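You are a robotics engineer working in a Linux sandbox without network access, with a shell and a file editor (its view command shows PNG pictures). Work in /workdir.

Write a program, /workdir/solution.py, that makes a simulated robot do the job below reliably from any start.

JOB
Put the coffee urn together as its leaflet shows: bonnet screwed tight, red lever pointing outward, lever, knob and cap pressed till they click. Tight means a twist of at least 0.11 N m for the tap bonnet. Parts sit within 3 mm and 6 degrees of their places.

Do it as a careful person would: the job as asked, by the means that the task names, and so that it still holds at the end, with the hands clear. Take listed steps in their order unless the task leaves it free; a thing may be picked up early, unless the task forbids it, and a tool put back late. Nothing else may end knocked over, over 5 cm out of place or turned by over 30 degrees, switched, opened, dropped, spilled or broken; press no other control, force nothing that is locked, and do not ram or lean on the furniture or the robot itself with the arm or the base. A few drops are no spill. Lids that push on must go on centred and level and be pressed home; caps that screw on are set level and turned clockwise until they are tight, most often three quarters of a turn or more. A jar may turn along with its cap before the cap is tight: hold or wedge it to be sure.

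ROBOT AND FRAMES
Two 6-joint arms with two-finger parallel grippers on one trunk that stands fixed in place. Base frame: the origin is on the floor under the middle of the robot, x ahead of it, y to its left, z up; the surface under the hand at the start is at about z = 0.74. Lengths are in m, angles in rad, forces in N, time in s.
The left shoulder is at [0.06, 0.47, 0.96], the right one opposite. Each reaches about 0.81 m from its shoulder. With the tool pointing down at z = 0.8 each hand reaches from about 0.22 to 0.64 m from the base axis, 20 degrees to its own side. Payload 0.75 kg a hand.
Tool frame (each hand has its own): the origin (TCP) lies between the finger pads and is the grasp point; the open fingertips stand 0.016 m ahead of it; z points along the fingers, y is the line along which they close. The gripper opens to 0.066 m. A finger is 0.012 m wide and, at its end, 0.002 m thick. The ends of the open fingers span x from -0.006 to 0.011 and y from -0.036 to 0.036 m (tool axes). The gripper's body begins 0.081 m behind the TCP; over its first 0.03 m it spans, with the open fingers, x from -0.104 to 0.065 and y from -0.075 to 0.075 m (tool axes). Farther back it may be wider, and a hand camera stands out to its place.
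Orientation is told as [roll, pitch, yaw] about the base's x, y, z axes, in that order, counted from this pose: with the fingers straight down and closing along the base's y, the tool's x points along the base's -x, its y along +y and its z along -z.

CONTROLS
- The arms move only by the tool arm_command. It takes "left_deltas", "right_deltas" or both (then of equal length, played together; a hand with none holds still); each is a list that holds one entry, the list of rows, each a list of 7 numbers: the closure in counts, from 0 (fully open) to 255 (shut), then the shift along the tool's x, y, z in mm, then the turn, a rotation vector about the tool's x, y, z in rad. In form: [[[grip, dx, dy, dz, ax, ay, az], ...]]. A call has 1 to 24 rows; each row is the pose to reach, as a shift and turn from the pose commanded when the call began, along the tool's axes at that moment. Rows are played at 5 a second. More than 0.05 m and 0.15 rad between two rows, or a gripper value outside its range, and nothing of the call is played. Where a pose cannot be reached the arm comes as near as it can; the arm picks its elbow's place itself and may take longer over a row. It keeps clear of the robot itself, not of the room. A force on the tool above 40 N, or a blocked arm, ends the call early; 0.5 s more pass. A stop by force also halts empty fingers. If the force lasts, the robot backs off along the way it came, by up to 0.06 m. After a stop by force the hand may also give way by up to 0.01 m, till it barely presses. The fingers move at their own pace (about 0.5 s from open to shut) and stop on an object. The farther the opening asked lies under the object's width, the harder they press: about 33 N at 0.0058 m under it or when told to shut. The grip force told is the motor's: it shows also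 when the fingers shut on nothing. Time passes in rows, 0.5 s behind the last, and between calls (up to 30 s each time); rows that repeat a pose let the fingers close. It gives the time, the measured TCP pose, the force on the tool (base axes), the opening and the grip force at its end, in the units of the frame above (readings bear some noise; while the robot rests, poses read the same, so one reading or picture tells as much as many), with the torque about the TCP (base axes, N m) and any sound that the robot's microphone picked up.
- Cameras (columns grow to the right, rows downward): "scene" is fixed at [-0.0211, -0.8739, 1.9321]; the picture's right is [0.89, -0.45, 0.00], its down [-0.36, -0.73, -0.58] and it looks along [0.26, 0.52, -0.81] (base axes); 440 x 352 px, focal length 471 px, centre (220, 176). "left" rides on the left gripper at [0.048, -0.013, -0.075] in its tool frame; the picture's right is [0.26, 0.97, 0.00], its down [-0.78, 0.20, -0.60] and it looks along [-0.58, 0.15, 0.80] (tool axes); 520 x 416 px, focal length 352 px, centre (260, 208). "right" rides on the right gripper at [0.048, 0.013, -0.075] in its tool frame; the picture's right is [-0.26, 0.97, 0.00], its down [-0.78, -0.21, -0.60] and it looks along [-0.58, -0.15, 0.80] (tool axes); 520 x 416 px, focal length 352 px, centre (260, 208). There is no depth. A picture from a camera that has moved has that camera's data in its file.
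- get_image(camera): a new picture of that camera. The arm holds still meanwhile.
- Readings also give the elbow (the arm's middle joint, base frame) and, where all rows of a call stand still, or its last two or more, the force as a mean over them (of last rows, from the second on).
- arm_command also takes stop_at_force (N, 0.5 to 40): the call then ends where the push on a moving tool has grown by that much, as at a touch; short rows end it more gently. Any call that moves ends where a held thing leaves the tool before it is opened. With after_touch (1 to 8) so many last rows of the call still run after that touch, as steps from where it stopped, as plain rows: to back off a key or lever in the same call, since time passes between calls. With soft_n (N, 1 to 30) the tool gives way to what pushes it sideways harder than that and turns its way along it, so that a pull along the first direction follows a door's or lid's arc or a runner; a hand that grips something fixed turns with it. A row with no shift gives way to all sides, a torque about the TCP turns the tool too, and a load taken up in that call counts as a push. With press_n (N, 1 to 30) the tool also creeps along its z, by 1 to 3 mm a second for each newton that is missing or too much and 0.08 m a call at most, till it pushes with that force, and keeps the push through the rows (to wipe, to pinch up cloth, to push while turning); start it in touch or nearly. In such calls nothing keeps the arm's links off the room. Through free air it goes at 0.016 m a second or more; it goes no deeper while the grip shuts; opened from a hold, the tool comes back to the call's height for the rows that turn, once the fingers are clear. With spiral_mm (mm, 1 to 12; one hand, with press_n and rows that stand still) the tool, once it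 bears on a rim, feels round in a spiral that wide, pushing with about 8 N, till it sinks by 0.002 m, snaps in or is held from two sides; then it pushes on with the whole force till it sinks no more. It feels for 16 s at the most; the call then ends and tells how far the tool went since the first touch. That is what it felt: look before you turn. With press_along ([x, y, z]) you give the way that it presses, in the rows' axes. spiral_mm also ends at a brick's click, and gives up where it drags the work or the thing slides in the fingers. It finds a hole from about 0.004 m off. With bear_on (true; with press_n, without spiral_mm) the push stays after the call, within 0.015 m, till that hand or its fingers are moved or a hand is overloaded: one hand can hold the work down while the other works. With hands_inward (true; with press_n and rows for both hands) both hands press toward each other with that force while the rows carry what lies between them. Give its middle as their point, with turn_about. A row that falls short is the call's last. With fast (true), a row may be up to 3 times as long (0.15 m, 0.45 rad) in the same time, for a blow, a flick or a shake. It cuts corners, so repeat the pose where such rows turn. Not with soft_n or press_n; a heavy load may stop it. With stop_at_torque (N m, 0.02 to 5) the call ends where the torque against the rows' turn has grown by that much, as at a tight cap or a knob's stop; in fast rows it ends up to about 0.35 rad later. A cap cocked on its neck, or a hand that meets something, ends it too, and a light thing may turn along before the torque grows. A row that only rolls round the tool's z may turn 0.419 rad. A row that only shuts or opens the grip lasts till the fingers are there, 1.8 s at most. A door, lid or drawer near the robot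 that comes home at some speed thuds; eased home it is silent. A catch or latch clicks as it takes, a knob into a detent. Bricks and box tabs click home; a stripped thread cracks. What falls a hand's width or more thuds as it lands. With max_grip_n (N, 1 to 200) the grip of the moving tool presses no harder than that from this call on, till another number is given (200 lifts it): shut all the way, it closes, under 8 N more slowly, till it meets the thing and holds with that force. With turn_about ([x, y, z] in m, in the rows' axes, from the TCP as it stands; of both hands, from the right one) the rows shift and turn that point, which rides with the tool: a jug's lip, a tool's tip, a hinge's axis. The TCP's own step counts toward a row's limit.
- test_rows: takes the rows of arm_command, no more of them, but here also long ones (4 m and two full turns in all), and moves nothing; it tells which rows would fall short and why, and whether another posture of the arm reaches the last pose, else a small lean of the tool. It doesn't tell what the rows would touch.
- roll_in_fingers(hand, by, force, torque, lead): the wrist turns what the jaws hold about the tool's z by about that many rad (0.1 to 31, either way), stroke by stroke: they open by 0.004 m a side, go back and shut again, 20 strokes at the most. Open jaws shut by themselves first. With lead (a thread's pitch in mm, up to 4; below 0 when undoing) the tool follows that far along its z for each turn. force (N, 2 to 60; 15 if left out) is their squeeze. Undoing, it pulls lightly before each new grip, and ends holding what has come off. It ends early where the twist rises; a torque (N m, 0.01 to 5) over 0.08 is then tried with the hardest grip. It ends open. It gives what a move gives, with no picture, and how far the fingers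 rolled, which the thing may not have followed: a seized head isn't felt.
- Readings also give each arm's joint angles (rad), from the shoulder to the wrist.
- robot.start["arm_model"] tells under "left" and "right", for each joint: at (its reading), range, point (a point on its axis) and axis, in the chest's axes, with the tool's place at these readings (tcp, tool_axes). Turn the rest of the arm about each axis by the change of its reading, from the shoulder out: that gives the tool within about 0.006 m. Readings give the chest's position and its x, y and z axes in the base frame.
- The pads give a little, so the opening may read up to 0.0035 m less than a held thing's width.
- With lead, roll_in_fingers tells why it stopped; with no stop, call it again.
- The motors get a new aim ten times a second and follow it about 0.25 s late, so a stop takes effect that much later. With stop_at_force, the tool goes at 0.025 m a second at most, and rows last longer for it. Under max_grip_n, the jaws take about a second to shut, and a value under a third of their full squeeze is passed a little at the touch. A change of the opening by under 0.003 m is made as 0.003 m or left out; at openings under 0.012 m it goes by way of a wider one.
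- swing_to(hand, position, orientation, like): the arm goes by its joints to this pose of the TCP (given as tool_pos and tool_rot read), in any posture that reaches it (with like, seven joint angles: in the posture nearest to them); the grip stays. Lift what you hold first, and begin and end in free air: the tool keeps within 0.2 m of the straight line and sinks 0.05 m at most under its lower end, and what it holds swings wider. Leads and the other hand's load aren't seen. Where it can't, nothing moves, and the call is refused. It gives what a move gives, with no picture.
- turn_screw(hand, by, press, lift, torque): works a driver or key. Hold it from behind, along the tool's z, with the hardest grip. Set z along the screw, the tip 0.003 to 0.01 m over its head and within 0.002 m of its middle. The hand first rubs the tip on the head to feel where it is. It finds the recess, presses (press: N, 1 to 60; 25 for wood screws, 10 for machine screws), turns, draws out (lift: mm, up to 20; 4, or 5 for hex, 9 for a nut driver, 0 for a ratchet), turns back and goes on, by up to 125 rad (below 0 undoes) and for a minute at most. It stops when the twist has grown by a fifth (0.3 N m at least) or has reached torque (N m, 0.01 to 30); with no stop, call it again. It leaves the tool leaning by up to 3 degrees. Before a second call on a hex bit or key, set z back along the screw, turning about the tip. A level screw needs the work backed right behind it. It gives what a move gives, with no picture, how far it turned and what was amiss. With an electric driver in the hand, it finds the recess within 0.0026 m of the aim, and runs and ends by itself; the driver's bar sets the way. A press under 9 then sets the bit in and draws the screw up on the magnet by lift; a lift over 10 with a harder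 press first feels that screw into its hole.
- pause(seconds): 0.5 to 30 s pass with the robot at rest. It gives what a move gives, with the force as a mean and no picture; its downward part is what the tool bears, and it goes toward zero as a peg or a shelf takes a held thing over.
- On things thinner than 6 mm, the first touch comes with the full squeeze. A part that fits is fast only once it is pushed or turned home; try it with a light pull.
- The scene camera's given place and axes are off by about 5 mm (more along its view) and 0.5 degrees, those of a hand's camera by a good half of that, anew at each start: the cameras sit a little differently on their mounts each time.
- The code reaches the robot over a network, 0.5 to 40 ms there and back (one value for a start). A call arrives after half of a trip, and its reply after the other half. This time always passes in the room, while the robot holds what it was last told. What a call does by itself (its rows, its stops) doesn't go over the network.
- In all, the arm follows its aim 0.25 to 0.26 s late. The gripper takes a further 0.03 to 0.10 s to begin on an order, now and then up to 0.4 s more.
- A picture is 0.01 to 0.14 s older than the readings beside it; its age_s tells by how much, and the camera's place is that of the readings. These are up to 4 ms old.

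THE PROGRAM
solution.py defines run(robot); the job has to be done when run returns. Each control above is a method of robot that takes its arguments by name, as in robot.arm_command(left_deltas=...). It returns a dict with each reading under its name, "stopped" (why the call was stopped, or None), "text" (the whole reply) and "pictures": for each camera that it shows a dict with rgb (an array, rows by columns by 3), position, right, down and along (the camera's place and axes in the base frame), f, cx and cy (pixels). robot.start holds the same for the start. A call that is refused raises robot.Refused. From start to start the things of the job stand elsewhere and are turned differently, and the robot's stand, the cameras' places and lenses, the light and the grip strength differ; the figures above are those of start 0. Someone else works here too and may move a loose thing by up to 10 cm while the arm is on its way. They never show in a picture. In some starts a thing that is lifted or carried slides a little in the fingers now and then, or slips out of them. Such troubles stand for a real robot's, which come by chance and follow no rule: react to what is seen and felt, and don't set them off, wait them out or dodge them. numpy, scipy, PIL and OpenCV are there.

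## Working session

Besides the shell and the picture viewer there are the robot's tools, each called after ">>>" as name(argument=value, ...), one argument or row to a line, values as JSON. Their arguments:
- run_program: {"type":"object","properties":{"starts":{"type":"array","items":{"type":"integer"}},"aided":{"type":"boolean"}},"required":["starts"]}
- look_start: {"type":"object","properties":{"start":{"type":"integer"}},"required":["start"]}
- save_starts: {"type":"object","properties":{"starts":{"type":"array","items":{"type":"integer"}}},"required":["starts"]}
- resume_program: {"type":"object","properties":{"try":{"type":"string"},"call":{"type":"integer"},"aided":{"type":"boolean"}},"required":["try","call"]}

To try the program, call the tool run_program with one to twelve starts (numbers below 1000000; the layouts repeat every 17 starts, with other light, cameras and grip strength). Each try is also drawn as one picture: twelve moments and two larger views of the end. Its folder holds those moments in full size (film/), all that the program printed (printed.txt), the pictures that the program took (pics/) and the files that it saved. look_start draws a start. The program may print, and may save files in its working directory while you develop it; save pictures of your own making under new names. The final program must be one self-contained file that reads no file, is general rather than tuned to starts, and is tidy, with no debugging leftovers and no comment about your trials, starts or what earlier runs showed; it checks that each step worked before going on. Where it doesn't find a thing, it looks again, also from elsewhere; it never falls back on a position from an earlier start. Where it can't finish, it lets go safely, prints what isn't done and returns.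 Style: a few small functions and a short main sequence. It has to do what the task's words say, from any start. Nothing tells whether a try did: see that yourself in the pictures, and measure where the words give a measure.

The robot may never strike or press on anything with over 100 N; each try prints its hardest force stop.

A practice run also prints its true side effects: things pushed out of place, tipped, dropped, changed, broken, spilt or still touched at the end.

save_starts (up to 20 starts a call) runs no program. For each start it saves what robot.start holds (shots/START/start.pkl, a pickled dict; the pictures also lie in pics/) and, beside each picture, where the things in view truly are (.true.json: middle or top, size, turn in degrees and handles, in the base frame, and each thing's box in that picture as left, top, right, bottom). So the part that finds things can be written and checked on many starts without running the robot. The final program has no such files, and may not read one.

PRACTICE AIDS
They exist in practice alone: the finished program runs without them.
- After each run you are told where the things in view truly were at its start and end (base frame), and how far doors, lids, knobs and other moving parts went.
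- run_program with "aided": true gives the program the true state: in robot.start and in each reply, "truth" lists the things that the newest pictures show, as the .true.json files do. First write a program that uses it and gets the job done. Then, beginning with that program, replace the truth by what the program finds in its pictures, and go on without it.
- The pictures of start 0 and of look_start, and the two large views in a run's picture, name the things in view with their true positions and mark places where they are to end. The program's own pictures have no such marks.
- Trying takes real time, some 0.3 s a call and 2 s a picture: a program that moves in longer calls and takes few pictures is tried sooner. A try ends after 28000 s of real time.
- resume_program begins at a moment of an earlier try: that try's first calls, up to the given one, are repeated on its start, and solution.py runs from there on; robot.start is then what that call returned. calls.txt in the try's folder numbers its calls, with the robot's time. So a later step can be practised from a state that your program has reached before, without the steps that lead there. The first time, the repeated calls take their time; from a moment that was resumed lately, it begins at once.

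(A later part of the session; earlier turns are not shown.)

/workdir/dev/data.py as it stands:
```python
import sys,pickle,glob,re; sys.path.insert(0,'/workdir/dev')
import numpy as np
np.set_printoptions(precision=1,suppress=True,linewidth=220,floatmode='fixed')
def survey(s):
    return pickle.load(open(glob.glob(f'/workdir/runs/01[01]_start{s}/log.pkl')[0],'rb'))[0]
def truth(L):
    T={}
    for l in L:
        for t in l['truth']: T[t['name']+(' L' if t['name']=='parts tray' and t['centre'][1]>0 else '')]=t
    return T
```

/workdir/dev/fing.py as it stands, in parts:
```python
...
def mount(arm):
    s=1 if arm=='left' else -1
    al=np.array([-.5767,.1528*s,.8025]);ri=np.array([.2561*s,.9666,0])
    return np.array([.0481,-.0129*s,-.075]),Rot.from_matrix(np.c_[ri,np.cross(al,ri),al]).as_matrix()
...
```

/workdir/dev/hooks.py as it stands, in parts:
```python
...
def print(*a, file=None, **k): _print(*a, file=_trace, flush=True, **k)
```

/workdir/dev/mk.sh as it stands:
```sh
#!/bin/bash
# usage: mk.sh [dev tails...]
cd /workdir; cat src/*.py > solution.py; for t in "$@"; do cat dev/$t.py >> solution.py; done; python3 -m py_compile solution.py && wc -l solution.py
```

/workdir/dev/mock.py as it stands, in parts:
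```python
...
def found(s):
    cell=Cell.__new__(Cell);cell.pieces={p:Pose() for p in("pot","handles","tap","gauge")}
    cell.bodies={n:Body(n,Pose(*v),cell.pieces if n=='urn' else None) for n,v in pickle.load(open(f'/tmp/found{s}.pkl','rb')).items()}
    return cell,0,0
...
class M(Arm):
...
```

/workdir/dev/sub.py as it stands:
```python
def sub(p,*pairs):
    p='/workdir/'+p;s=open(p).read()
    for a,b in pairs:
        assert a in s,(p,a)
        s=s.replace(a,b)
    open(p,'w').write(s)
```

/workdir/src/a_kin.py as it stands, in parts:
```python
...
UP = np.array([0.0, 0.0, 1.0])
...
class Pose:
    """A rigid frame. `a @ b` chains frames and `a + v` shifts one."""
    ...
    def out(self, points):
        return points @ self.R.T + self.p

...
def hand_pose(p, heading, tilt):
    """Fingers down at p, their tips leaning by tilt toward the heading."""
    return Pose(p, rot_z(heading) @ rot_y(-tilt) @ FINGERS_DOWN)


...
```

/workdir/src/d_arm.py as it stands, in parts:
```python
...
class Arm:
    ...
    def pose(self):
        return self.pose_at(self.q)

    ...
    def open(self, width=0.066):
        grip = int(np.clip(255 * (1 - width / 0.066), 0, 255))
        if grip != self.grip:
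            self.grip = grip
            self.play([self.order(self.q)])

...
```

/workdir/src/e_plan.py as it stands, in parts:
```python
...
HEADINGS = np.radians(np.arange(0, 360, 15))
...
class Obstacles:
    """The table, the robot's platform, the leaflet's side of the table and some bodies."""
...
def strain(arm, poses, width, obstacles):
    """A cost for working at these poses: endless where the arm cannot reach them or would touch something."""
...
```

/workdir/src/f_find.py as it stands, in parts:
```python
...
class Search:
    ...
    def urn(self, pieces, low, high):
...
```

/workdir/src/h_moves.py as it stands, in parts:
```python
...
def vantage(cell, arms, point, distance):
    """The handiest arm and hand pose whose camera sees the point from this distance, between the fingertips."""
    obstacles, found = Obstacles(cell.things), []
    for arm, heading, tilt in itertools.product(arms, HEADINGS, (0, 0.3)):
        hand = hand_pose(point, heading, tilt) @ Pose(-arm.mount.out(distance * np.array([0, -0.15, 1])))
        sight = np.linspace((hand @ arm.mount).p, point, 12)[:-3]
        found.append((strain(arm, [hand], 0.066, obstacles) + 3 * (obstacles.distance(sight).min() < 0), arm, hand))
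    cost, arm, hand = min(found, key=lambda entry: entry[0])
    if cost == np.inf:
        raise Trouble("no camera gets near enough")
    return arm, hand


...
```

```bash
cd /workdir; cat src/i_steps.py; cat dev/hooks.py dev/tr.py
```

```text
# ------------------------------------------------------------------- steps

class Job:
    """A part on its way to its place, which is measured by the arm that takes it there."""

    def __init__(self, cell, part, route):
        self.cell, self.part, self.route = cell, part, route
        self.name, self.arm, self.fit = part.name, route.arm, FITS[part.name]
        self.fastened, self.twists = False, []
        self.site = self.rest = self.posture = None

    def measure(self, part_is_there):
        """Looks at the part's place from both sides. Returns the views."""
        fit, self.site = self.fit, self.cell.urn
        self.posture = self.arm.joints(self.place(fit.seat + fit.drop) @ self.route.grasp)
        top = max(frame.p[2] + solid.top for _, solid, frame in self.site.only(fit.guides).solids(SHAPES))
        height, parts = (top - TABLE) / MM - fit.hold, []
        if part_is_there:
            self.part.pose = self.place(fit.seat)
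            height, parts = max(height, fit.seat), [self.part]
        hand, posture = self.place(height) @ self.route.grasp, self.posture
        if part_is_there and self.name == "lid":  # from close by, the lid would hide the whole pot
            hand = vantage(self.cell, [self.arm], self.place(200).p, 0.22)[1]
            posture = self.arm.joints(hand)
        self.site, self.rest, views = scout(self.cell, self.arm, hand, posture, fit.guides, parts)
        return views

    def place(self, height):
        return self.site.pose @ self.fit.at(height) @ Pose(R=rot_z(self.route.turn))

    def hand(self, height):
        return self.place(height) @ self.arm.in_hand.inv()

    @property
    def height(self):
        return self.site.pose.into(self.part.pose.p)[2] / MM

    @property
    def deepest(self):
        return self.hand(self.fit.seat + self.fit.drop - 4)

    @property
    def brace(self):
        """A push on the tap leans toward the pot, so that the urn stays on its feet."""
        return -self.site.pose.R[:, 0] * (self.fit.site == TAP)

    @property
    def error(self):
        """The part's largest error as a share of what the leaflet allows."""
        error = self.place(self.fit.seat).inv() @ self.part.pose
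        return max(norm(error.p) / 0.003, max(error.lean, abs(error.yaw) * self.fit.keyed) / np.radians(6))

    def glance(self, view):
        self.site.covariance = spread(1.2 * MM, 0.8 * MM, 0.0005, 0.0005)
        refit(self.site, [view], [self.rest, self.part])


def bring(job):
    """Carries the part over its place and makes sure that the hand can go on from there."""
    arm, others = job.arm, [job.site, job.rest]
    job.cell.travel(arm, job.hand(job.fit.arrive), job.posture)
    check_hold(arm, arm.look(), others)
    q = arm.joints(job.hand(job.fit.seat + job.fit.drop), arm.q)
    if joint_room(q) < -0.05 or Obstacles(others).room(arm, q, arm.width) < 0.3:
        raise Trouble(f"the {job.name} has shifted in the fingers")


def engage(job):
    """Lowers the part into its place. Where it catches, the hand looks again, then tries around that place."""
    arm, fit, measured = job.arm, job.fit, job.site.pose
    for attempt in range(8):
        arm.settle(job.hand(fit.entry + 6))
        if attempt < 2 and job.name != "pump":  # the pump does not stand out against the inside of the pot
            view = arm.look()
            check_hold(arm, view, [job.site, job.rest])
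            if fit.site != POT or job.name == "knob":
                job.glance(view)
            measured = job.site.pose
        elif attempt:
            job.site.pose = measured + fit.search * MM * rot_z(attempt * np.pi / 3)[:, 0]
        arm.settle(job.hand(fit.entry + 3))
        lower(arm, job.deepest)
        if job.height < fit.entry + (3 if job.name == "seal" else -3):
            return
    raise Trouble(f"the {job.name} does not go in")


def stroke(job, hand, start, end, press):
    """Turns the hand about the part's axis. Returns the twist against it, from the motors' torque and the wrist's lag."""
    arm, q, aims = job.arm, job.arm.q, []
    for angle in np.linspace(start, end, 9)[1:]:
        before, q = q, arm.joints(hand.turned(angle, job.place(0).p), q)
        aims.append(arm.order(q, q - before, np.r_[-press * UP, 0, 0, 0]))
    arm.play(aims + aims[-1:] * 3)
    arm.check()
    lag = wrap(arm.pose.yaw - hand.yaw - end)
    return (arm.reply[f"{arm.name}_wrist_torque"][2] + JOINT_STIFFNESS[5] * lag) / 2


def follow(job, height):
    """Looks how far the bonnet has come down and where the urn has crept meanwhile. Returns its height."""
    part, urn = job.part, job.cell.urn
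    part.pose, part.covariance = job.place(height), spread(2 * MM, MM, 0.003, 0.003)
    views, others = [job.arm.look()], [job.site, job.rest]
    refit(part, views, others)
    expect(part, views, others)
    creep = (part.pose.p - job.place(job.height).p) * [1, 1, 0]
    sideways = creep @ urn.pose.R[:, 1]
    for body in (job.site, job.rest, urn):
        body.pose = body.pose.turned(0.7 * sideways / (TAP[0] * MM), job.place(0).p) + creep
    return job.height


def screw(job):
    """Turns the bonnet clockwise, stroke by stroke, until it is down and has twice taken the twist that was asked."""
    arm, fit, start, height = job.arm, job.fit, 0.0, job.height
    for _ in range(36):
        hand = job.place(height) @ job.route.grasp
        job.twists.append(stroke(job, hand, start, -SCREW_STROKE, 5 if height > fit.seat + 4 else 1))
        arm.ease()
        tight = np.array(job.twists[-5:]) > np.median(job.twists[:12]) + TIGHT
        job.fastened = height < fit.seat + 2.5 and tight.sum() >= 2
        if job.fastened:
            return
        arm.held, start = None, SCREW_STROKE
        arm.open(opening(fit))
        stroke(job, hand, -SCREW_STROKE, start, 0)
        height = max(fit.seat, (height + follow(job, height)) / 2)
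        arm.settle((job.place(height) @ job.route.grasp).turned(start, job.place(0).p), 0.0012)
        grip(arm, job.part, fit)


def push_home(job):
    arm, cell = job.arm, job.cell
    if job.name == "seal":
        with steadied(cell, cell.other(arm)) as most:
            arm.close(30)
            drive(arm, job.deepest, min(most, job.fit.press))
    elif not job.fastened and job.name != "spring":
        drive(arm, job.deepest, job.fit.press, job.brace)
    job.fastened |= arm.clicked
    if arm.width > 0.003 and (job.fit.site == GAUGE or job.fit.keyed):
        arm.settle(job.hand(job.height), 0.0012)


def secure(job):
    """Brings an engaged part home and lets go of it."""
    try:
        (screw if job.name == "bonnet" else push_home)(job)
    finally:
        release(job.arm, opening(job.fit))


def tamp(job):
    """Presses on the part's top with the fingertips until it clicks."""
    arm, cell = job.arm, job.cell
    hand = fingertips_on(cell, arm, job.part.pose.out(UP * SHAPES[job.name][0].top))
    if hand is None:
        raise Trouble(f"the {job.name} cannot be pressed")
    cell.travel(arm, stand_off(hand), arm.joints(hand))
    before = job.site.pose.p
    job.glance(arm.look())
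    hand, arm.clicked = hand + (job.site.pose.p - before), False
    arm.open(0.004)
    arm.settle(hand + 0.005 * UP)
    with steadied(cell, cell.other(arm)) if job.fit.site == GAUGE else contextlib.nullcontext(30) as most:
        lower(arm, hand + -0.008 * UP)
        drive(arm, hand + -0.008 * UP, most, job.brace)
        job.fastened = arm.clicked
        arm.glide(arm.pose + 0.01 * UP, stand_off(hand))


def find_on_urn(job):
    """Measures the part where it was left, be it home, high or askew. Returns whether it is there at all."""
    part, fit = job.part, job.fit
    job.cell.bodies[job.name] = part
    views = job.measure(part_is_there=True)
    seat, askew = job.place(fit.seat), spread(1.5 * MM, 3 * MM, 0.06, 0.15)
    leans = [np.r_[0, 0, 0, lean * rot_z(heading)[:, 0]] for lean in (0.2, 0.45) for heading in HEADINGS[::4]]
    guesses = [(seat, spread(0.5 * MM, 1.5 * MM, 0.01, 0.08), 0)]
    guesses += [(job.place(height), askew, 0.05) for height in np.arange(fit.seat + 3, fit.entry + 4, 8)]
    guesses += [(job.place(fit.entry - 4).nudged(lean), askew, 0.1) for lean in leans]
    refit_among(part, views, [job.site, job.rest], guesses)
    return clarity(part, views, [job.site, job.rest]) > FAINT


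def grip_again(job):
    """Takes hold of a part that does not sit right, and sets it in anew unless it is stuck in its place."""
    arm, part, width = job.arm, job.part, opening(job.fit)
    hand = part.pose @ job.route.grasp
    if strain(arm, [hand], width, job.cell.obstacles(arm)) == np.inf:
        hand = Pose(hand.out(FINGERTIP), (job.place(0) @ job.route.grasp).R) @ Pose(-FINGERTIP)
    stuck = job.fastened or job.name in ("seal", "bonnet") and job.height < job.fit.entry - 1 and part.pose.lean < 0.12
    arm.open(width)
    job.cell.travel(arm, stand_off(hand), job.posture)
    arm.settle(hand, 0.0012)
    grip(arm, part, job.fit)
    if not stuck:
        engage(job)


def fetch(cell, part):
    """Takes a loose part to its place, by way of a spot on the table where it needs another grip."""
    cell.bodies[part.name], cell.job = part, None
    for _ in range(6):
        route, fallen = plan(cell.arms, part, cell.urn, cell.things), part.fallen
        if not route.spot:
            break
        pick(cell, part, route)
        set_down(cell, route.arm, route.spot @ Pose(R=rot_z(route.turn)))
        if fallen and examine(cell, part) < FAINT:
            raise Trouble(f"the {part.name} has rolled away")
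    else:
        raise Trouble(f"the {part.name} cannot be brought into a good grip")
    job = Job(cell, part, route)
    job.measure(part_is_there=False)
    pick(cell, part, route)
    cell.job = job
    bring(job)
    engage(job)


def find_again(cell, name):
    """After a mishap: the part where it lies loose, or None when it is on the urn."""
    best = FAINT, None
    for part in (cell.put_aside, cell.bodies.get(name)):
        if part and part.name == name and best[0] < PLAIN:
            cell.bodies[name] = part
            best = max(best, (examine(cell, part), part), key=lambda entry: entry[0])
    cell.put_aside = None
    if best[0] < PLAIN and cell.job and find_on_urn(cell.job):
        return None
    if best[1] is None:
        raise Trouble(f"the {name} was not found")
    return best[1]


def fit_part(cell, name, again):
    part = find_again(cell, name) if again or name not in cell.bodies else cell.bodies[name]
    if part:
        fetch(cell, part)
        secure(cell.job)
    job = cell.job
    for allowed in (0.85, 1, 1, 1):
        if not find_on_urn(job):
            raise Trouble(f"the {name} is not on the urn")
        loose = name in (*CLICKING, "bonnet") and not job.fastened
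        if job.error < allowed and not loose:
            cell.pieces[name], cell.job = job.fit.at(job.fit.seat), None
            del cell.bodies[name]
            return
        if loose and name in CLICKING and job.error < 1.7:
            tamp(job)
        else:
            grip_again(job)
            secure(job)
    raise Trouble(f"the {name} does not sit right")


# ===== dev hooks
import pickle, time, copy
LOG = dict(views=[], fits=[], moves=[], notes=[])
TRUTH = {}
NAMES={'coffee urn':'urn','tap plunger':'plunger','tap spring':'spring','tap bonnet':'bonnet','tap lever':'lever','gauge seal':'seal','gauge tube':'tube','gauge cap':'cap','pump tube':'pump','grounds basket':'basket','water spreader':'spreader','urn lid':'lid','sight knob':'knob'}
np.set_printoptions(precision=1, suppress=True, linewidth=200, floatmode='fixed')
def true_pose(t):
    n=t['name'];R=rot_z(np.radians(t['yaw']-90));p=np.r_[t['centre'][:2],t['foot_top_z'][0]]
    if n=='coffee urn': p=p+R@[-.027,-.026,0]
    if n=='tap lever': p=p+R@[-.0165,0,0]
    return Pose(p,R)
def plain(b): return dict(name=b.name, pose=(b.pose.p.copy(), b.pose.R.copy()), pieces={k:(v.p.copy(), v.R.copy()) for k,v in b.pieces.items()}, cov=b.covariance.copy())
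def _look(self):
    r = self.robot.get_image(camera=self.name); pic = r['pictures'][self.name]
    v = View(self, pic); v.index = len(LOG['views'])
    for t in r.get('truth') or []:
        if t['name'] in NAMES: TRUTH[NAMES[t['name']]] = dict(t, view=v.index)
    LOG['views'].append(dict(arm=self.name, q=self.q, width=self.width, f=pic['f'], cx=pic['cx'], cy=pic['cy'], t=self.reply['t'], truth=r.get('truth'),
        jpg=cv2.imencode('.png', pic['rgb'])[1]))
    return v
Arm.look = _look
_refit = refit
VERBOSE = True; SURVEYED = [0]
def refit(body, views, others=()):
    before = plain(body); p0 = body.pose; view = views[-1]
    q = _refit(body, views, others)
    import sys
    f = sys._getframe(1); tag = f.f_code.co_name
    if tag == 'refit_among': tag = sys._getframe(2).f_code.co_name + '*'
    LOG['fits'].append(dict(view=view.index, views=[v.index for v in views], tag=tag, before=before, after=plain(body), quality=q, others=[plain(o) for o in others if o is not body]))
    if VERBOSE and view.index >= SURVEYED[0]: print(f"  fit{len(LOG['fits'])-1} v{view.index} {tag} {'+'.join(list(body.pieces)[:2])} q{q:.2f} d", p0.twist_to(body.pose)*[1e3,1e3,1e3,57.3,57.3,57.3])
    return q
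_play = Arm.play
def play(self, aims, **options):
    q0 = self.q; _play(self, aims, **options); r = self.reply; n = self.name
    extra = [l for l in r['text'].split('\n') if not l.startswith(('t:', 'left_', 'right_', 'chest', 'left joints allow', 'right joints allow')) and l.strip()]
    LOG['moves'].append(dict(arm=n, q0=q0, aims=np.array(aims), q=self.q, trim=self.trim.copy(), F=r[n+'_contact_force'], T=r[n+'_wrist_torque'], t=r['t'], w=self.width, g=r[n+'_grasp_force'], extra=extra, held=self.held and self.held.name))
    extra = [l for l in extra if 'picture' not in l.lower() and not l.startswith(('truth', 'stops so far'))]
    if extra or r['stopped']: print('  TEXT', r['t'], r['stopped'], [e[:150] for e in extra[:3]])
Arm.play = play
def dump(cell):
    LOG['cal'] = {a.name: dict(zero=a.zero, shift=a.shift, mount=(a.mount.p, a.mount.R), table_colour=a.table_colour) for a in cell.arms}
    pickle.dump(LOG, open('log.pkl', 'wb'))
def force(arm): return np.array(arm.reply[arm.name+'_contact_force'])
_print, _trace = print, open('trace.txt', 'w')
def print(*a, file=None, **k): _print(*a, file=_trace, flush=True, **k)
import traceback, os
def now(cell=None): return f"t{CELL[0].arms[0].reply['t']:.0f}/{CELL[0].arms[1].reply['t']:.0f} {time.strftime('%X')}"
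CELL = []
def rel(name):
    t, u = TRUTH.get(name), TRUTH.get('urn')
    if not t or not u: return ''
    up = true_pose(u); f = FITS[name]; c = up.into(np.array(t['centre'])) * 1000 - np.r_[f.site, f.seat + SHAPES[name][0].top * 500]
    if name == 'lever': c[0] -= 16
    return f"TRUE v{t['view']} d{c} tilt {t['tilt']} yaw {wrap(np.radians(t['yaw'] - u['yaw'])) * 57.3:.0f} urn {(up.p * 1000).round()[:2]} {u['yaw']} {u['tilt']}"
def wrapped(name, after=None, before=None):
    inner = globals()[name]
    def outer(*a, **k):
        if before: before(*a, **k)
        r = inner(*a, **k)
        if after: after(r, *a, **k)
        return r
    globals()[name] = outer
def lat(job): return (job.part.pose.p - job.place(job.height).p)[:2] * 1000
def tilt_of(g): return round(np.degrees(np.arctan2(-g.R[2,0], -g.R[2,2])))
def _stock(r, cell):
    SURVEYED[0] = 0; out = []
    for n, b in cell.bodies.items():
        if n in TRUTH:
            c = b.pose.out(UP * SHAPES[n][0].top / 2 + [.016 * (n == 'lever'), 0, 0]) if n != 'urn' else b.pose.p
            e = norm((c - (TRUTH[n]['centre'] if n != 'urn' else true_pose(TRUTH[n]).p))[:2]) * 1e3
            if e > 8 or b.fallen != (TRUTH[n]['tilt'] > 50): out.append(f"{n} off {e:.0f} fallen {b.fallen} {TRUTH[n]}")
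    print('STOCK', now(), 'missing', [n for n in FITS if n not in cell.bodies and n not in cell.pieces], out)
wrapped('take_stock', _stock, lambda cell: SURVEYED.__setitem__(0, 1e9))
wrapped('clear_hands', None, lambda cell: CELL or CELL.append(cell))
wrapped('fit_part', lambda r, cell, n, again: dump(cell), lambda cell, n, again: print('==', n, now()))
wrapped('plan', lambda r, *a: print(f' route {r.arm.name} c{r.cost:.1f} tilt {tilt_of(r.grasp)}', r.spot and (r.spot.p * 1000).round()))
wrapped('grip', lambda r, arm, part, fit: print(f" grip w{arm.width * 1000:.1f} g{arm.reply[arm.name + '_grasp_force']}"))
wrapped('clarity', lambda r, b, v, o: print(f"  expect {b.name} v{v[-1].index} {r:.2f}"))
wrapped('engage', lambda r, job: print(f' engaged h{job.height:.1f} lat', lat(job)))
wrapped('lower', lambda r, arm, goal: print(f' lowered {arm.name[0]} left', (arm.pose.p - goal.p) * 1000, 'F', force(arm)))
wrapped('push', lambda r, arm, goal, F: print(f'  push {arm.name[0]} {-F[2]:.0f} left', (arm.pose.p - goal.p) * 1000, 'F', force(arm), f'w{arm.width * 1000:.1f}'))
wrapped('screw', lambda r, job: print(f' screwed h{job.height:.1f}', np.round(np.array(job.twists) * 100).astype(int), job.fastened))
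wrapped('follow', lambda r, job, h: print(f'  follow h{r:.1f} at', job.place(0).p[:2] * 1000, rel('bonnet')[:40]))
wrapped('tamp', None, lambda job: print(' TAMP'))
wrapped('grip_again', None, lambda job: print(' AGAIN'))
def _insp(r, job):
    e = job.place(job.fit.seat).inv() @ job.part.pose; d = rot_z(job.route.turn) @ e.p * 1000
    print(f' INSPECT {job.name} {r} {job.error:.2f} d{d} lean {np.degrees(e.lean):.1f} yaw {np.degrees(e.yaw):.0f} fast {job.fastened}', rel(job.name))
wrapped('find_on_urn', _insp)
_look2 = Arm.look; SEEN = {}
def look(self):
    v = _look2(self)
    for n, t in TRUTH.items():
        if t['view'] == v.index:
            c = np.array(t['centre']); held = any(a.held and a.held.name == n for a in CELL[0].arms)
            if n in SEEN and not held and not SEEN[n][1] and norm(c - SEEN[n][0]) > 0.005: print('  MOVED', n, f'v{SEEN[n][2]}->v{v.index}', ((c - SEEN[n][0]) * 1000).round(), 'to', (c * 1000).round(), 'tilt', t['tilt'])
            SEEN[n] = c, held, v.index
    return v
Arm.look = look
def _hold(r, arm, view, others=()):
    t = TRUTH.get(arm.held.name)
    if t and t['view'] == view.index:
        c = arm.held.pose.out(UP * SHAPES[arm.held.name][0].top / 2 + [.016 * (arm.held.name == 'lever'), 0, 0])
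        print('  hold err', (c - t['centre']) * 1000, f"lean {np.degrees(arm.held.pose.lean):.0f}/{t['tilt']} w{arm.width * 1000:.1f}")
wrapped('check_hold', _hold)
def _exam(r, cell, part):
    t = TRUTH.get(part.name, {}); c = part.pose.out(UP * SHAPES[part.name][0].top / 2 + [.016 * (part.name == 'lever'), 0, 0])
    print(f" EXAM {part.name} v{len(LOG['views']) - 1} q{r:.2f} lean {np.degrees(part.pose.lean):.0f}/{t.get('tilt')} at", (c * 1000).round(), 'err', ((c - t.get('centre', 0)) * 1000).round(), f"tv{t.get('view')}")
wrapped('examine', _exam)
_jump = Arm.jump
def jump(self, aim):
    q = self.q; _jump(self, aim)
    if np.abs(aim - q).max() > .1 or self.aim is not aim: print('  jump', self.name[0], self.aim is aim, q * 57.3, aim * 57.3, self.reply['stopped'])
Arm.jump = jump
_run = run
def run(robot):
    try: _run(robot)
    except Exception: traceback.print_exc(file=_trace); traceback.print_exc()
    print('END', now()); dump(CELL[0])
    _print(' | '.join(l.strip() for l in open('trace.txt') if not l.startswith((' ', '==', 'STOCK')))[-400:])
```

```bash
cd /workdir/dev; cat mock.py; ./mk.sh hooks tr; time python3 mock.py 17 25 29 32 2>&1 | tail -60
```

```text
from off import *
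load('abcdefghij')
def found(s):
    cell=Cell.__new__(Cell);cell.pieces={p:Pose() for p in("pot","handles","tap","gauge")}
    cell.bodies={n:Body(n,Pose(*v),cell.pieces if n=='urn' else None) for n,v in pickle.load(open(f'/tmp/found{s}.pkl','rb')).items()}
    return cell,0,0
class V: pass
class M(Arm):
    def __init__(s,name):
        s.name=name;s.side=1 if name=='left' else -1;s.zero=np.zeros(6);s.shift=np.zeros(3);s.held=s.in_hand=None;s.mount=nominal_mount(s.side);s.trim=np.zeros(6);s.clicked=s.steadying=False;s.grip=0;s.width=.066
        s.q=s.aim=s.joints(station(s,*PARKED));s.reply={'stopped':None,name+'_wrist_torque':[0,0,0]};s.n=0
    def order(s,q,travel=0,wrench=np.zeros(6)): return q if not wrench.any() else s.joints(s.pose_at(q)+-0.0002*UP,q)
    def go(s,q):
        if joint_room(q)<-.1: OUT.append(f'JR{joint_room(q):.2f}@{sys._getframe(3).f_code.co_name}')
        if np.abs(q-s.q).max()>.5 and sys._getframe(1).f_code.co_name=='play': OUT.append(f'JUMP@{sys._getframe(3).f_code.co_name}')
        s.q=s.aim=q
        if s.held: s.held.pose=s.pose@s.in_hand
    def play(s,aims,**k):
        s.n+=1
        for a in aims: s.go(a)
        if s.grip<255: s.width=.066*(1-s.grip/255)
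        g=Obstacles([b for b in CELL.things if b is not s.held and b.name!=NOW[0]]).gaps(s,s.q,s.width,reaching_in=True)[0].min()
        if g<0 and sys._getframe(2).f_code.co_name not in ('steadied','lower','push','drive') and sys._getframe(1).f_code.co_name!='push': OUT.append(f'HIT{g*1e3:.0f}@{sys._getframe(2).f_code.co_name}')
    def swing(s,q): s.n+=1;s.go(q)
    def close(s,f): s.grip=255;s.width=s.width-.016
    def look(s): LOOKS[0]+=1;v=V();v.tool=s.pose;return v
def refit(*a): return .5
def match(*a): return .5
def refit_among(*a,**k): pass
_stroke=stroke
def stroke(job,h,a,b,p): return _stroke(job,h,a,b,p)*0+.3*(len(job.twists)>5)
def follow(job,h): return h-1
_tamp=tamp
def tamp(job): _tamp(job);job.fastened=True
def lower(arm,goal): arm.glide(goal+.004*UP)
def drive(arm,goal,most,brace=0): push(arm,goal,-most*UP);arm.ease()
_way=way_to
def way_to(arm,goal,o):
    w=_way(arm,goal,o);WAYS.append(len(w));return w
_plan=plan
def plan(*a):
    r=_plan(*a);OUT.append(f"{NOW[0][:3]}:{r.arm.name[0]}{np.degrees(np.arctan2(-r.grasp.R[2,0],-r.grasp.R[2,2])):.0f}"+'*'*bool(r.spot)+(f'({r.cost:.1f})' if r.cost>3 else ''));return r
_ft=fingertips_on
def fingertips_on(cell,arm,p):
    h=_ft(cell,arm,p);OUT.append(f"[{arm.name[0]}{180-np.degrees(h.lean):.0f} e{arm.joints(h)[2]:.1f}]" if h else '[none]');return h
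for s in map(int,sys.argv[1:]):
    CELL,_,_=found(s);CELL.job=CELL.put_aside=None;CELL.arms=[M('right'),M('left')];OUT=[];NOW=[0];LOOKS=[0];WAYS=[];t0=time.time()
    for n in FITS:
        NOW[0]=n
        try: fit_part(CELL,n,False)
        except Trouble as e:
            OUT.append(f'!!{e}');CELL.job=None;CELL.bodies.pop(n);CELL.pieces[n]=FITS[n].at(FITS[n].seat)
            for a in CELL.arms: a.held=None;a.q=a.joints(station(a,*PARKED))
    clear_hands(CELL)
    print(s%17,' '.join(o for i,o in enumerate(OUT) if o!=OUT[i-1]),LOOKS,[a.n for a in CELL.arms],f'{time.time()-t0:.0f}s',flush=True)
1925 solution.py
0 plu:r10 spr:r20 bon:r20 lev:r-0* lev:r-0 [r17 e1.4] sea:r20 [l26 e1.2] tub:r10 cap:r-0 [r17 e1.4] [l26 e1.2] pum:r30 bas:r20 spr:l40 lid:l40 !!no camera gets near enough kno:l40 [l52 e1.1] [125] [274, 100] 35s
8 plu:r30 spr:r20* spr:l10 bon:r40 lev:r-0* lev:l10 [l9 e1.3] sea:r105*(6.3) sea:r50*(3.7) sea:r20 [l26 e1.4] tub:r10 cap:r10 [r26 e1.3] [l26 e1.4] pum:r50 bas:r40 spr:l30 lid:l30 kno:l30 [l34 e1.0] [143] [272, 158] 108s
12 plu:r40 spr:r40 bon:r20* bon:l20 lev:r-0* lev:l-0 [l9 e1.4] sea:r30 [l26 e1.6] tub:r40 cap:r20*(3.6) cap:r40 [r43 e0.9] [l26 e1.6] pum:r20* pum:l30 bas:r20* bas:l20 spr:l20 lid:l20 kno:l30 [l34 e1.1] [142] [188, 237] 75s
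15 plu:r30 spr:r30 bon:r40 lev:r40 [r34 e1.1] sea:r50*(3.6) sea:r30 [l26 e1.1] tub:r20 cap:r20 [r26 e1.1] [l26 e1.1] pum:r50 bas:r40(3.5) spr:l40 lid:l40 !!no camera gets near enough kno:l50 [l52 e1.0] [127] [270, 100] 58s
real	4m37.687s
user	4m31.885s
sys	0m0.230s
```

```bash
cd /workdir/dev; cat off.py | head -40; cat > /tmp/v1.py <<'E'
import sys; sys.argv=sys.argv[:1]
exec(open('mock.py').read())
for s in range(17,34):
    CELL,_,_=found(s);CELL.arms=[M('right'),M('left')]
    pt=CELL.urn.pose.p+UP*.2; ob=Obstacles([CELL.urn]); out=[]
    for arm in CELL.arms:
      for tilt in (0,.3,.5,.7):
        c=[]
        for heading in HEADINGS:
            hand = hand_pose(pt, heading, tilt) @ Pose(-arm.mount.out(.22 * np.array([0, -0.15, 1])))
            c.append(strain(arm,[hand],.066,ob))
        out.append(f'{min(c):.1f}')
    print(s%17,CELL.urn.pose.p[:2].round(2),out)
E
python3 /tmp/v1.py 2>&1 | tail -20 || true; PYTHONPATH=. python3 /tmp/v1.py
```

```text
from data import *; from sheet import *
import glob,time
def load(*parts):
    g=sys._getframe(1).f_globals
    for f in sorted(glob.glob('/workdir/src/*.py')):
        if f.split('/')[-1][0] in parts[0]: exec(compile(open(f).read(),f,'exec'),g)
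load('abc')
class FakeArm:
    def __init__(s,name):
        s.name=name;s.side=1 if name=='left' else -1;s.zero=np.zeros(6);s.shift=np.zeros(3);s.mount=nominal_mount(s.side)
    def take(s,r):
        n=s.name;s.read=Pose(r[n+'_tool_pos'],Rotation.from_euler('xyz',r[n+'_tool_rot']).as_matrix()@FINGERS_DOWN);s.q=inverse(s.side,s.read,np.delete(r[n+'_joint angles'],2));s.width=r[n+'_gripper_width']
    def pose_at(s,q): return forward(s.side,q+s.zero)+s.shift
def views_of(L,arm):
    V=[]
    for l in L:
        if l['arm']==arm.name: arm.take(l['r']);V.append(View(arm,l['pic']))
    return V
def dots(im,uv,col=(255,255,0),scale=1,rad=0):
    for u,v in uv:
        if abs(u)<5000 and abs(v)<5000: cv2.circle(im,(int(round((u+.5)*scale-.5)),int(round((v+.5)*scale-.5))),rad,col,-1)

def calibrated(L,n):
    a=FakeArm(n);V=views_of(L,a);calibrate_mount(a,V);calibrate_colour(a,V)
    for v in V: v.place();v.mask_fingers()
    return a,V,calibrate_arm(a,V)
def cached(s):
    import os
    L=survey(s);fn=f'/tmp/cal{s}.pkl';out={}
    if not os.path.exists(fn):
        d={}
        for n in('right','left'):
            a,V,t=calibrated(L,n);d[n]=(a.zero,a.shift,a.mount.p,a.mount.R,a.table_colour,t.p,t.R)
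        pickle.dump(d,open(fn,'wb'))
    for n,d in pickle.load(open(fn,'rb')).items():
        a=FakeArm(n);a.zero,a.shift,a.mount,a.table_colour=d[0],d[1],Pose(d[2],d[3]),d[4];out[n]=(a,views_of(L,a),Pose(d[5],d[6]))
    return out,truth(L)
NAMES={'coffee urn':'urn','tap plunger':'plunger','tap spring':'spring','tap bonnet':'bonnet','tap lever':'lever','gauge seal':'seal','gauge tube':'tube','gauge cap':'cap','pump tube':'pump','grounds basket':'basket','water spreader':'spreader','urn lid':'lid','sight knob':'knob','parts tray':'right tray','parts tray L':'left tray'}
def true_pose(t):
    n=t['name'];R=rot_z(np.radians(t['yaw']-90));p=np.r_[t['centre'][:2],t['foot_top_z'][0]]
Traceback (most recent call last):
  File "/tmp/v1.py", line 2, in <module>
    exec(open('mock.py').read())
    ~~~~^^^^^^^^^^^^^^^^^^^^^^^^
  File "<string>", line 1, in <module>
ModuleNotFoundError: No module named 'off'Traceback (most recent call last):
  File "/tmp/v1.py", line 2, in <module>
    exec(open('mock.py').read())
    ~~~~^^^^^^^^^^^^^^^^^^^^^^^^
  File "<string>", line 1, in <module>
  File "/workdir/dev/off.py", line 1, in <module>
    from data import *; from sheet import *
                        ^^^^^^^^^^^^^^^^^^^
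  File "/workdir/dev/sheet.py", line 1, in <module>
    import numpy as np, cv2
ModuleNotFoundError: No module named 'cv2'
```

```bash
cd /workdir/dev; PYTHONPATH=.:$PYTHONPATH python3 /tmp/v1.py
```

```text
0 [ 0.5 -0.1] ['inf', '0.0', '0.0', '0.1', 'inf', 'inf', '0.0', '0.1']
1 [ 0.6 -0.1] ['inf', '0.0', '0.0', '0.1', 'inf', 'inf', '0.1', '0.0']
2 [ 0.4 -0.0] ['inf', '0.0', '0.0', '0.2', 'inf', '0.0', '0.0', '0.1']
3 [ 0.5 -0.1] ['inf', '0.0', '0.0', '0.1', 'inf', 'inf', '0.1', '0.0']
4 [0.5 0.0] ['inf', 'inf', '0.0', '0.1', 'inf', '0.0', '0.0', '0.1']
5 [0.6 0.0] ['inf', 'inf', '0.0', '0.1', 'inf', '0.2', '0.0', '0.1']
6 [ 0.5 -0.1] ['inf', '0.0', '0.0', '0.1', 'inf', 'inf', '0.1', '0.0']
7 [ 0.6 -0.0] ['inf', '0.2', '0.0', '0.1', 'inf', 'inf', '0.0', '0.1']
8 [0.5 0.0] ['inf', 'inf', '0.0', '0.1', 'inf', '0.0', '0.0', '0.1']
9 [0.5 0.0] ['inf', '0.2', '0.0', '0.1', 'inf', '0.2', '0.0', '0.1']
10 [0.5 0.0] ['inf', '0.1', '0.0', '0.1', 'inf', '0.0', '0.0', '0.1']
11 [0.5 0.0] ['inf', '1.0', '0.0', '0.1', 'inf', '0.0', '0.0', '0.1']
12 [0.6 0.1] ['inf', 'inf', 'inf', '0.0', 'inf', '0.0', '0.0', '0.1']
13 [0.6 0.1] ['inf', 'inf', '0.5', '0.0', 'inf', '0.1', '0.0', '0.1']
14 [ 0.6 -0.0] ['inf', '0.0', '0.0', '0.1', 'inf', 'inf', '0.0', '0.1']
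15 [0.6 0.0] ['inf', 'inf', '0.0', '0.1', 'inf', 'inf', '0.0', '0.1']
16 [ 0.6 -0.1] ['inf', '0.0', '0.0', '0.1', 'inf', 'inf', '0.0', '0.0']
```

```bash
cd /workdir/dev; cat > /tmp/p4.py <<'E'
from sub import sub
sub('src/h_moves.py',("itertools.product(arms, HEADINGS, (0, 0.3)):","itertools.product(arms, HEADINGS, (0, 0.3, 0.5)):"),
("found.append((strain(arm, [hand], 0.066, obstacles) + 3 *","found.append((strain(arm, [hand], 0.066, obstacles) + tilt + 3 *"))
E
PYTHONPATH=.:$PYTHONPATH python3 /tmp/p4.py; ./mk.sh hooks tr; time python3 mock.py 17 2>&1 | tail
```

```text
1925 solution.py
0 plu:r10 spr:r20 bon:r20 lev:r-0* lev:r-0 [r17 e1.4] sea:r20 [l26 e1.2] tub:r10 cap:r-0 [r17 e1.4] [l26 e1.2] pum:r30 bas:r20 spr:l40 lid:l40 kno:l40 [l52 e1.1] [126] [274, 101] 36s
real	0m36.157s
user	0m35.010s
sys	0m0.070s
```

>>> run_program(
  starts=[68,69,71,72,73,74,75,77],
  aided=true,
)

```text
start 68: the program ran to its end; ended at 1284 s after 851 calls; force stops 0; side effects: none; picture: runs/022_start68/film.png
truly, at the start (base frame, m): coffee urn middle [0.494, -0.076, 0.827], turned -97.0 degrees; pump tube middle [0.371, -0.421, 0.817], turned 15.0 degrees; grounds basket middle [0.5, -0.32, 0.768], turned -90.0 degrees; water spreader middle [0.286, 0.265, 0.762], turned 107.0 degrees; urn lid middle [0.483, 0.267, 0.763], turned -113.0 degrees; tap plunger middle [0.406, -0.269, 0.777], turned -123.0 degrees; tap spring middle [0.521, -0.402, 0.752], turned -83.0 degrees; gauge seal middle [0.27, -0.444, 0.757], turned 33.0 degrees; gauge tube middle [0.455, -0.45, 0.805], turned -90.0 degrees; sight knob middle [0.336, 0.423, 0.754], turned -78.0 degrees; tap bonnet middle [0.301, -0.55, 0.757], turned -53.0 degrees; tap lever middle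 [0.274, -0.238, 0.754], turned 176.0 degrees; gauge cap middle [0.286, -0.401, 0.752], turned 6.0 degrees; parts tray middle [0.42, 0.265, 0.746], turned -90.0 degrees; parts tray middle [0.42, -0.365, 0.755], turned -90.0 degrees
truly, at the end (base frame, m): coffee urn middle [0.492, -0.08, 0.827], turned -95.0 degrees; water spreader middle [0.522, -0.057, 0.905], turned -27.0 degrees; urn lid middle [0.52, -0.055, 0.927], turned 130.0 degrees; gauge seal middle [0.51, -0.18, 0.8], turned 17.0 degrees; gauge tube middle [0.509, -0.18, 0.847], turned -37.0 degrees; sight knob middle [0.52, -0.055, 0.952], turned -68.0 degrees; tap bonnet middle [0.389, -0.044, 0.821], turned -135.0 degrees; tap lever middle [0.373, -0.042, 0.849], turned -98.0 degrees; gauge cap middle [0.509, -0.18, 0.904], turned 34.0 degrees; parts tray middle [0.419, -0.365, 0.755], turned -90.0 degrees; parts tray middle [0.42, 0.265, 0.746], turned -90.0 degrees
The urn is assembled. | END t1277/1284 03:53:29

start 69: the program ran to its end; ended at 1267 s after 844 calls; force stops 0; side effects: none; picture: runs/022_start69/film.png
truly, at the start (base frame, m): coffee urn middle [0.543, -0.079, 0.827], turned -94.0 degrees; pump tube middle [0.47, -0.542, 0.813], turned 136.0 degrees; grounds basket middle [0.515, -0.353, 0.768], turned 70.0 degrees; water spreader middle [0.342, 0.244, 0.761], turned -86.0 degrees; urn lid middle [0.491, 0.321, 0.763], turned -86.0 degrees; tap plunger middle [0.248, -0.323, 0.773], turned -163.0 degrees; tap spring middle [0.323, -0.48, 0.752], turned 121.0 degrees; gauge seal middle [0.292, -0.335, 0.757], turned 41.0 degrees; gauge tube middle [0.455, -0.45, 0.805], turned -90.0 degrees; sight knob middle [0.331, 0.404, 0.758], turned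 -12.0 degrees; tap bonnet middle [0.35, -0.403, 0.761], turned -54.0 degrees; tap lever middle [0.284, -0.243, 0.754], turned -157.0 degrees; gauge cap middle [0.349, -0.314, 0.752], turned -73.0 degrees; parts tray middle [0.43, 0.302, 0.746], turned -86.0 degrees; parts tray middle [0.42, -0.365, 0.755], turned -90.0 degrees
truly, at the end (base frame, m): coffee urn middle [0.54, -0.082, 0.827], turned -92.0 degrees; urn lid middle [0.567, -0.056, 0.927], turned -127.0 degrees; gauge seal middle [0.564, -0.181, 0.8], turned 170.0 degrees; gauge tube middle [0.564, -0.18, 0.847], turned 0.0 degrees; sight knob middle [0.567, -0.056, 0.952], turned -7.0 degrees; tap bonnet middle [0.436, -0.052, 0.821], turned 36.0 degrees; tap lever middle [0.419, -0.051, 0.849], turned -93.0 degrees; gauge cap middle [0.564, -0.18, 0.904], turned 6.0 degrees; parts tray middle [0.42, -0.365, 0.755], turned -90.0 degrees; parts tray middle [0.43, 0.302, 0.746], turned -86.0 degrees
The urn is assembled. | END t1260/1267 03:53:07

start 71: the program ran to its end; ended at 1461 s after 954 calls; force stops 0; side effects: none; picture: runs/022_start71/film.png
truly, at the start (base frame, m): coffee urn middle [0.518, -0.118, 0.827], turned -72.0 degrees; pump tube middle [0.551, -0.486, 0.817], turned 40.0 degrees; grounds basket middle [0.5, -0.37, 0.768], turned -90.0 degrees; water spreader middle [0.36, 0.175, 0.761], turned -82.0 degrees; urn lid middle [0.503, 0.263, 0.763], turned -82.0 degrees; tap plunger middle [0.39, -0.335, 0.777], turned -90.0 degrees; tap spring middle [0.29, -0.446, 0.752], turned -101.0 degrees; gauge seal middle [0.367, -0.392, 0.757], turned 71.0 degrees; gauge tube middle [0.455, -0.5, 0.805], turned -90.0 degrees; sight knob middle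 [0.345, 0.28, 0.758], turned -87.0 degrees; tap bonnet middle [0.308, -0.587, 0.757], turned 134.0 degrees; tap lever middle [0.254, -0.32, 0.753], turned -80.0 degrees; gauge cap middle [0.389, -0.521, 0.752], turned 160.0 degrees; parts tray middle [0.42, -0.415, 0.755], turned -90.0 degrees; parts tray middle [0.444, 0.24, 0.746], turned -82.0 degrees
truly, at the end (base frame, m): coffee urn middle [0.515, -0.119, 0.827], turned -74.0 degrees; urn lid middle [0.533, -0.087, 0.927], turned -122.0 degrees; gauge seal middle [0.568, -0.206, 0.8], turned 52.0 degrees; gauge tube middle [0.568, -0.206, 0.847], turned -25.0 degrees; sight knob middle [0.533, -0.087, 0.952], turned -23.0 degrees; tap bonnet middle [0.407, -0.122, 0.821], turned 86.0 degrees; tap lever middle [0.391, -0.127, 0.849], turned -73.0 degrees; gauge cap middle [0.568, -0.206, 0.904], turned 99.0 degrees; parts tray middle [0.42, -0.415, 0.755], turned -90.0 degrees; parts tray middle [0.444, 0.24, 0.746], turned -82.0 degrees
knob: the knob has shifted in the fingers | The urn is assembled. | END t1461/1456 03:57:42

start 72: the program ran to its end; ended at 1247 s after 812 calls; force stops 0; side effects: none; picture: runs/022_start72/film.png
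truly, at the start (base frame, m): coffee urn middle [0.509, 0.016, 0.827], turned -93.0 degrees; pump tube middle [0.39, -0.432, 0.813], turned -167.0 degrees; grounds basket middle [0.5, -0.22, 0.768], turned -90.0 degrees; water spreader middle [0.343, 0.399, 0.759], turned -162.0 degrees; urn lid middle [0.501, 0.441, 0.763], turned -80.0 degrees; tap plunger middle [0.368, -0.176, 0.777], turned -24.0 degrees; tap spring middle [0.319, -0.286, 0.752], turned 114.0 degrees; gauge seal middle [0.288, -0.345, 0.757], turned -71.0 degrees; gauge tube middle [0.455, -0.35, 0.805], turned -90.0 degrees; sight knob middle [0.294, 0.507, 0.758], turned -99.0 degrees; tap bonnet middle [0.295, -0.434, 0.757], turned 95.0 degrees; tap lever middle [0.263, -0.156, 0.754], turned -113.0 degrees; gauge cap middle [0.451, -0.459, 0.748], turned 180.0 degrees; parts tray middle [0.443, 0.415, 0.746], turned -80.0 degrees; parts tray middle [0.42, -0.265, 0.755], turned -90.0 degrees
truly, at the end (base frame, m): coffee urn middle [0.506, 0.015, 0.827], turned -92.0 degrees; pump tube middle [0.534, 0.039, 0.851], turned 129.0 degrees; water spreader middle [0.535, 0.038, 0.905], turned 62.0 degrees; urn lid middle [0.533, 0.04, 0.927], turned -37.0 degrees; gauge seal middle [0.528, -0.084, 0.8], turned 80.0 degrees; gauge tube middle [0.528, -0.084, 0.847], turned 5.0 degrees; sight knob middle [0.533, 0.04, 0.952], turned -51.0 degrees; tap bonnet middle [0.402, 0.045, 0.821], turned -169.0 degrees; tap lever middle [0.385, 0.046, 0.849], turned -92.0 degrees; gauge cap middle [0.528, -0.084, 0.904], turned 129.0 degrees; parts tray middle [0.443, 0.415, 0.746], turned -80.0 degrees; parts tray middle [0.42, -0.265, 0.755], turned -90.0 degrees
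The urn is assembled. | END t1241/1247 03:53:18

start 73: the program ran to its end; ended at 1301 s after 852 calls; force stops 0; side effects: none; picture: runs/022_start73/film.png
truly, at the start (base frame, m): coffee urn middle [0.536, -0.001, 0.827], turned -94.0 degrees; pump tube middle [0.323, -0.41, 0.817], turned 133.0 degrees; grounds basket middle [0.5, -0.27, 0.768], turned -90.0 degrees; water spreader middle [0.317, 0.294, 0.762], turned -91.0 degrees; urn lid middle [0.515, 0.353, 0.763], turned 55.0 degrees; tap plunger middle [0.408, -0.209, 0.777], turned 90.0 degrees; tap spring middle [0.371, -0.471, 0.748], turned 0.0 degrees; gauge seal middle [0.46, -0.51, 0.753], turned -84.0 degrees; gauge tube middle [0.455, -0.4, 0.805], turned -90.0 degrees; sight knob middle [0.27, 0.461, 0.754], turned 109.0 degrees; tap bonnet middle [0.403, -0.355, 0.761], turned 77.0 degrees; tap lever middle [0.311, -0.237, 0.754], turned -90.0 degrees; gauge cap middle [0.402, -0.256, 0.752], turned 47.0 degrees; parts tray middle [0.453, 0.331, 0.746], turned -93.0 degrees; parts tray middle [0.42, -0.315, 0.755], turned -90.0 degrees
truly, at the end (base frame, m): coffee urn middle [0.532, -0.005, 0.827], turned -92.0 degrees; water spreader middle [0.559, 0.02, 0.905], turned -7.0 degrees; urn lid middle [0.559, 0.021, 0.927], turned 97.0 degrees; gauge seal middle [0.555, -0.104, 0.8], turned -145.0 degrees; gauge tube middle [0.555, -0.103, 0.847], turned 13.0 degrees; sight knob middle [0.559, 0.021, 0.952], turned -166.0 degrees; tap bonnet middle [0.428, 0.025, 0.821], turned 168.0 degrees; tap lever middle [0.411, 0.025, 0.849], turned -91.0 degrees; gauge cap middle [0.555, -0.103, 0.904], turned 141.0 degrees; parts tray middle [0.419, -0.316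, 0.755], turned -90.0 degrees; parts tray middle [0.453, 0.331, 0.746], turned -93.0 degrees
The urn is assembled. | END t1294/1300 03:54:08

start 74: the program ran to its end; ended at 1392 s after 927 calls; force stops 0; side effects: none; picture: runs/022_start74/film.png
truly, at the start (base frame, m): coffee urn middle [0.5, -0.106, 0.827], turned -98.0 degrees; pump tube middle [0.482, -0.494, 0.817], turned 108.0 degrees; grounds basket middle [0.45, -0.37, 0.768], turned -90.0 degrees; water spreader middle [0.279, 0.201, 0.761], turned -93.0 degrees; urn lid middle [0.436, 0.26, 0.763], turned -93.0 degrees; tap plunger middle [0.289, -0.32, 0.777], turned -48.0 degrees; gauge seal middle [0.505, -0.58, 0.753], turned -79.0 degrees; gauge tube middle [0.405, -0.5, 0.805], turned -90.0 degrees; sight knob middle [0.247, 0.351, 0.758], turned 55.0 degrees; tap bonnet middle [0.26, -0.524, 0.761], turned -103.0 degrees; tap lever middle [0.238, -0.286, 0.754], turned 9.0 degrees; gauge cap middle [0.543, -0.524, 0.748], turned -179.0 degrees; parts tray middle [0.37, -0.415, 0.755], turned -90.0 degrees; parts tray middle [0.374, 0.248, 0.746], turned -93.0 degrees
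truly, at the end (base frame, m): coffee urn middle [0.494, -0.11, 0.827], turned -93.0 degrees; urn lid middle [0.522, -0.085, 0.927], turned -123.0 degrees; gauge seal middle [0.516, -0.209, 0.8], turned -26.0 degrees; gauge tube middle [0.516, -0.209, 0.847], turned -31.0 degrees; sight knob middle [0.522, -0.085, 0.952], turned 143.0 degrees; tap bonnet middle [0.39, -0.078, 0.821], turned 172.0 degrees; tap lever middle [0.374, -0.078, 0.849], turned -91.0 degrees; gauge cap middle [0.516, -0.209, 0.904], turned 122.0 degrees; parts tray middle [0.367, -0.413, 0.755], turned -91.0 degrees; parts tray middle [0.374, 0.248, 0.746], turned -93.0 degrees
The urn is assembled. | END t1385/1392 03:57:15

start 75: the program ran to its end; ended at 1458 s after 637 calls; force stops 1, the hardest at 40 N; side effects: none; picture: runs/022_start75/film.png
truly, at the start (base frame, m): coffee urn middle [0.531, -0.044, 0.827], turned -92.0 degrees; pump tube middle [0.349, -0.468, 0.817], turned -1.0 degrees; grounds basket middle [0.481, -0.314, 0.768], turned -4.0 degrees; water spreader middle [0.342, 0.245, 0.761], turned -96.0 degrees; urn lid middle [0.503, 0.294, 0.763], turned -96.0 degrees; tap plunger middle [0.246, -0.483, 0.773], turned -143.0 degrees; tap spring middle [0.428, -0.531, 0.748], turned -157.0 degrees; gauge seal middle [0.411, -0.455, 0.757], turned -177.0 degrees; gauge tube middle [0.455, -0.45, 0.805], turned -90.0 degrees; sight knob middle [0.328, 0.383, 0.758], turned 22.0 degrees; tap bonnet middle [0.561, -0.543, 0.757], turned -123.0 degrees; tap lever middle [0.251, -0.249, 0.753], turned 49.0 degrees; gauge cap middle [0.286, -0.442, 0.752], turned 178.0 degrees; parts tray middle [0.42, -0.365, 0.755], turned -90.0 degrees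; parts tray middle [0.439, 0.286, 0.746], turned -96.0 degrees
truly, at the end (base frame, m): coffee urn middle [0.531, -0.045, 0.827], turned -92.0 degrees; pump tube middle [0.349, -0.468, 0.817], turned -1.0 degrees; grounds basket middle [0.481, -0.314, 0.768], turned -4.0 degrees; water spreader middle [0.342, 0.245, 0.761], turned -96.0 degrees; urn lid middle [0.503, 0.294, 0.763], turned -96.0 degrees; tap plunger middle [0.418, -0.042, 0.756], turned 132.0 degrees; gauge seal middle [0.411, -0.455, 0.757], turned -177.0 degrees; gauge tube middle [0.455, -0.45, 0.805], turned -90.0 degrees; sight knob middle [0.328, 0.383, 0.758], turned 22.0 degrees; tap bonnet middle [0.42, -0.046, 0.758], turned 141.0 degrees; tap lever middle [0.251, -0.249, 0.753], turned 49.0 degrees; gauge cap middle [0.286, -0.442, 0.752], turned 178.0 degrees; parts tray middle [0.42, -0.365, 0.755], turned -90.0 degrees; parts tray middle [0.439, 0.286, 0.746], turned -96.0 degrees
limit at 40 N (the readings are from after the stop); the commanded pose is now the measured one | bonnet: the bonnet was not found | bonnet: the bonnet is not where it was | bonnet: the bonnet is not where it was | bonnet: the bonnet is not where it was | bonnet: the bonnet is not where it was | Not done: bonnet, lever, seal, tube, cap, pump, basket, spreader, lid, knob. | END t1448/1458 04:03:01

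start 77: the program ran to its end; ended at 2002 s after 1083 calls; force stops 0; side effects: none; picture: runs/022_start77/film.png
truly, at the start (base frame, m): coffee urn middle [0.508, -0.015, 0.827], turned -109.0 degrees; pump tube middle [0.587, -0.388, 0.817], turned -175.0 degrees; grounds basket middle [0.532, -0.284, 0.768], turned -176.0 degrees; water spreader middle [0.378, 0.263, 0.761], turned -90.0 degrees; urn lid middle [0.532, 0.33, 0.763], turned -90.0 degrees; tap plunger middle [0.44, -0.235, 0.777], turned -90.0 degrees; tap spring middle [0.356, -0.246, 0.752], turned -172.0 degrees; gauge seal middle [0.65, -0.327, 0.753], turned 151.0 degrees; gauge tube middle [0.505, -0.4, 0.805], turned -90.0 degrees; sight knob middle [0.421, 0.465, 0.754], turned -135.0 degrees; tap bonnet middle [0.434, -0.502, 0.757], turned 3.0 degrees; tap lever middle [0.294, -0.402, 0.748], turned -7.0 degrees; gauge cap middle [0.439, -0.358, 0.752], turned -60.0 degrees; parts tray middle [0.47, 0.315, 0.746], turned -90.0 degrees; parts tray middle [0.47, -0.315, 0.755], turned -90.0 degrees
truly, at the end (base frame, m): coffee urn middle [0.503, -0.021, 0.827], turned -103.0 degrees; urn lid middle [0.536, -0.002, 0.927], turned -45.0 degrees; gauge seal middle [0.507, -0.123, 0.8], turned -82.0 degrees; gauge tube middle [0.507, -0.123, 0.847], turned -44.0 degrees; sight knob middle [0.421, 0.465, 0.754], turned -135.0 degrees; tap bonnet middle [0.407, 0.029, 0.821], turned -76.0 degrees; tap lever middle [0.391, 0.034, 0.849], turned -107.0 degrees; gauge cap middle [0.507, -0.123, 0.904], turned -99.0 degrees; parts tray middle [0.47, 0.315, 0.746], turned -90.0 degrees; parts tray middle [0.469, -0.315, 0.755], turned -90.0 degrees
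 it was | lid: the left arm cannot look at the urn | lid: the left arm cannot look at the urn | lid: the left arm cannot look at the urn | lid: the left arm cannot look at the urn | lid: the left arm cannot look at the urn | lid: the left arm cannot look at the urn | lid: the left arm cannot look at the urn | lid: the left arm cannot look at the urn | Not done: lid, knob. | END t2001/2002 04:07:00
```

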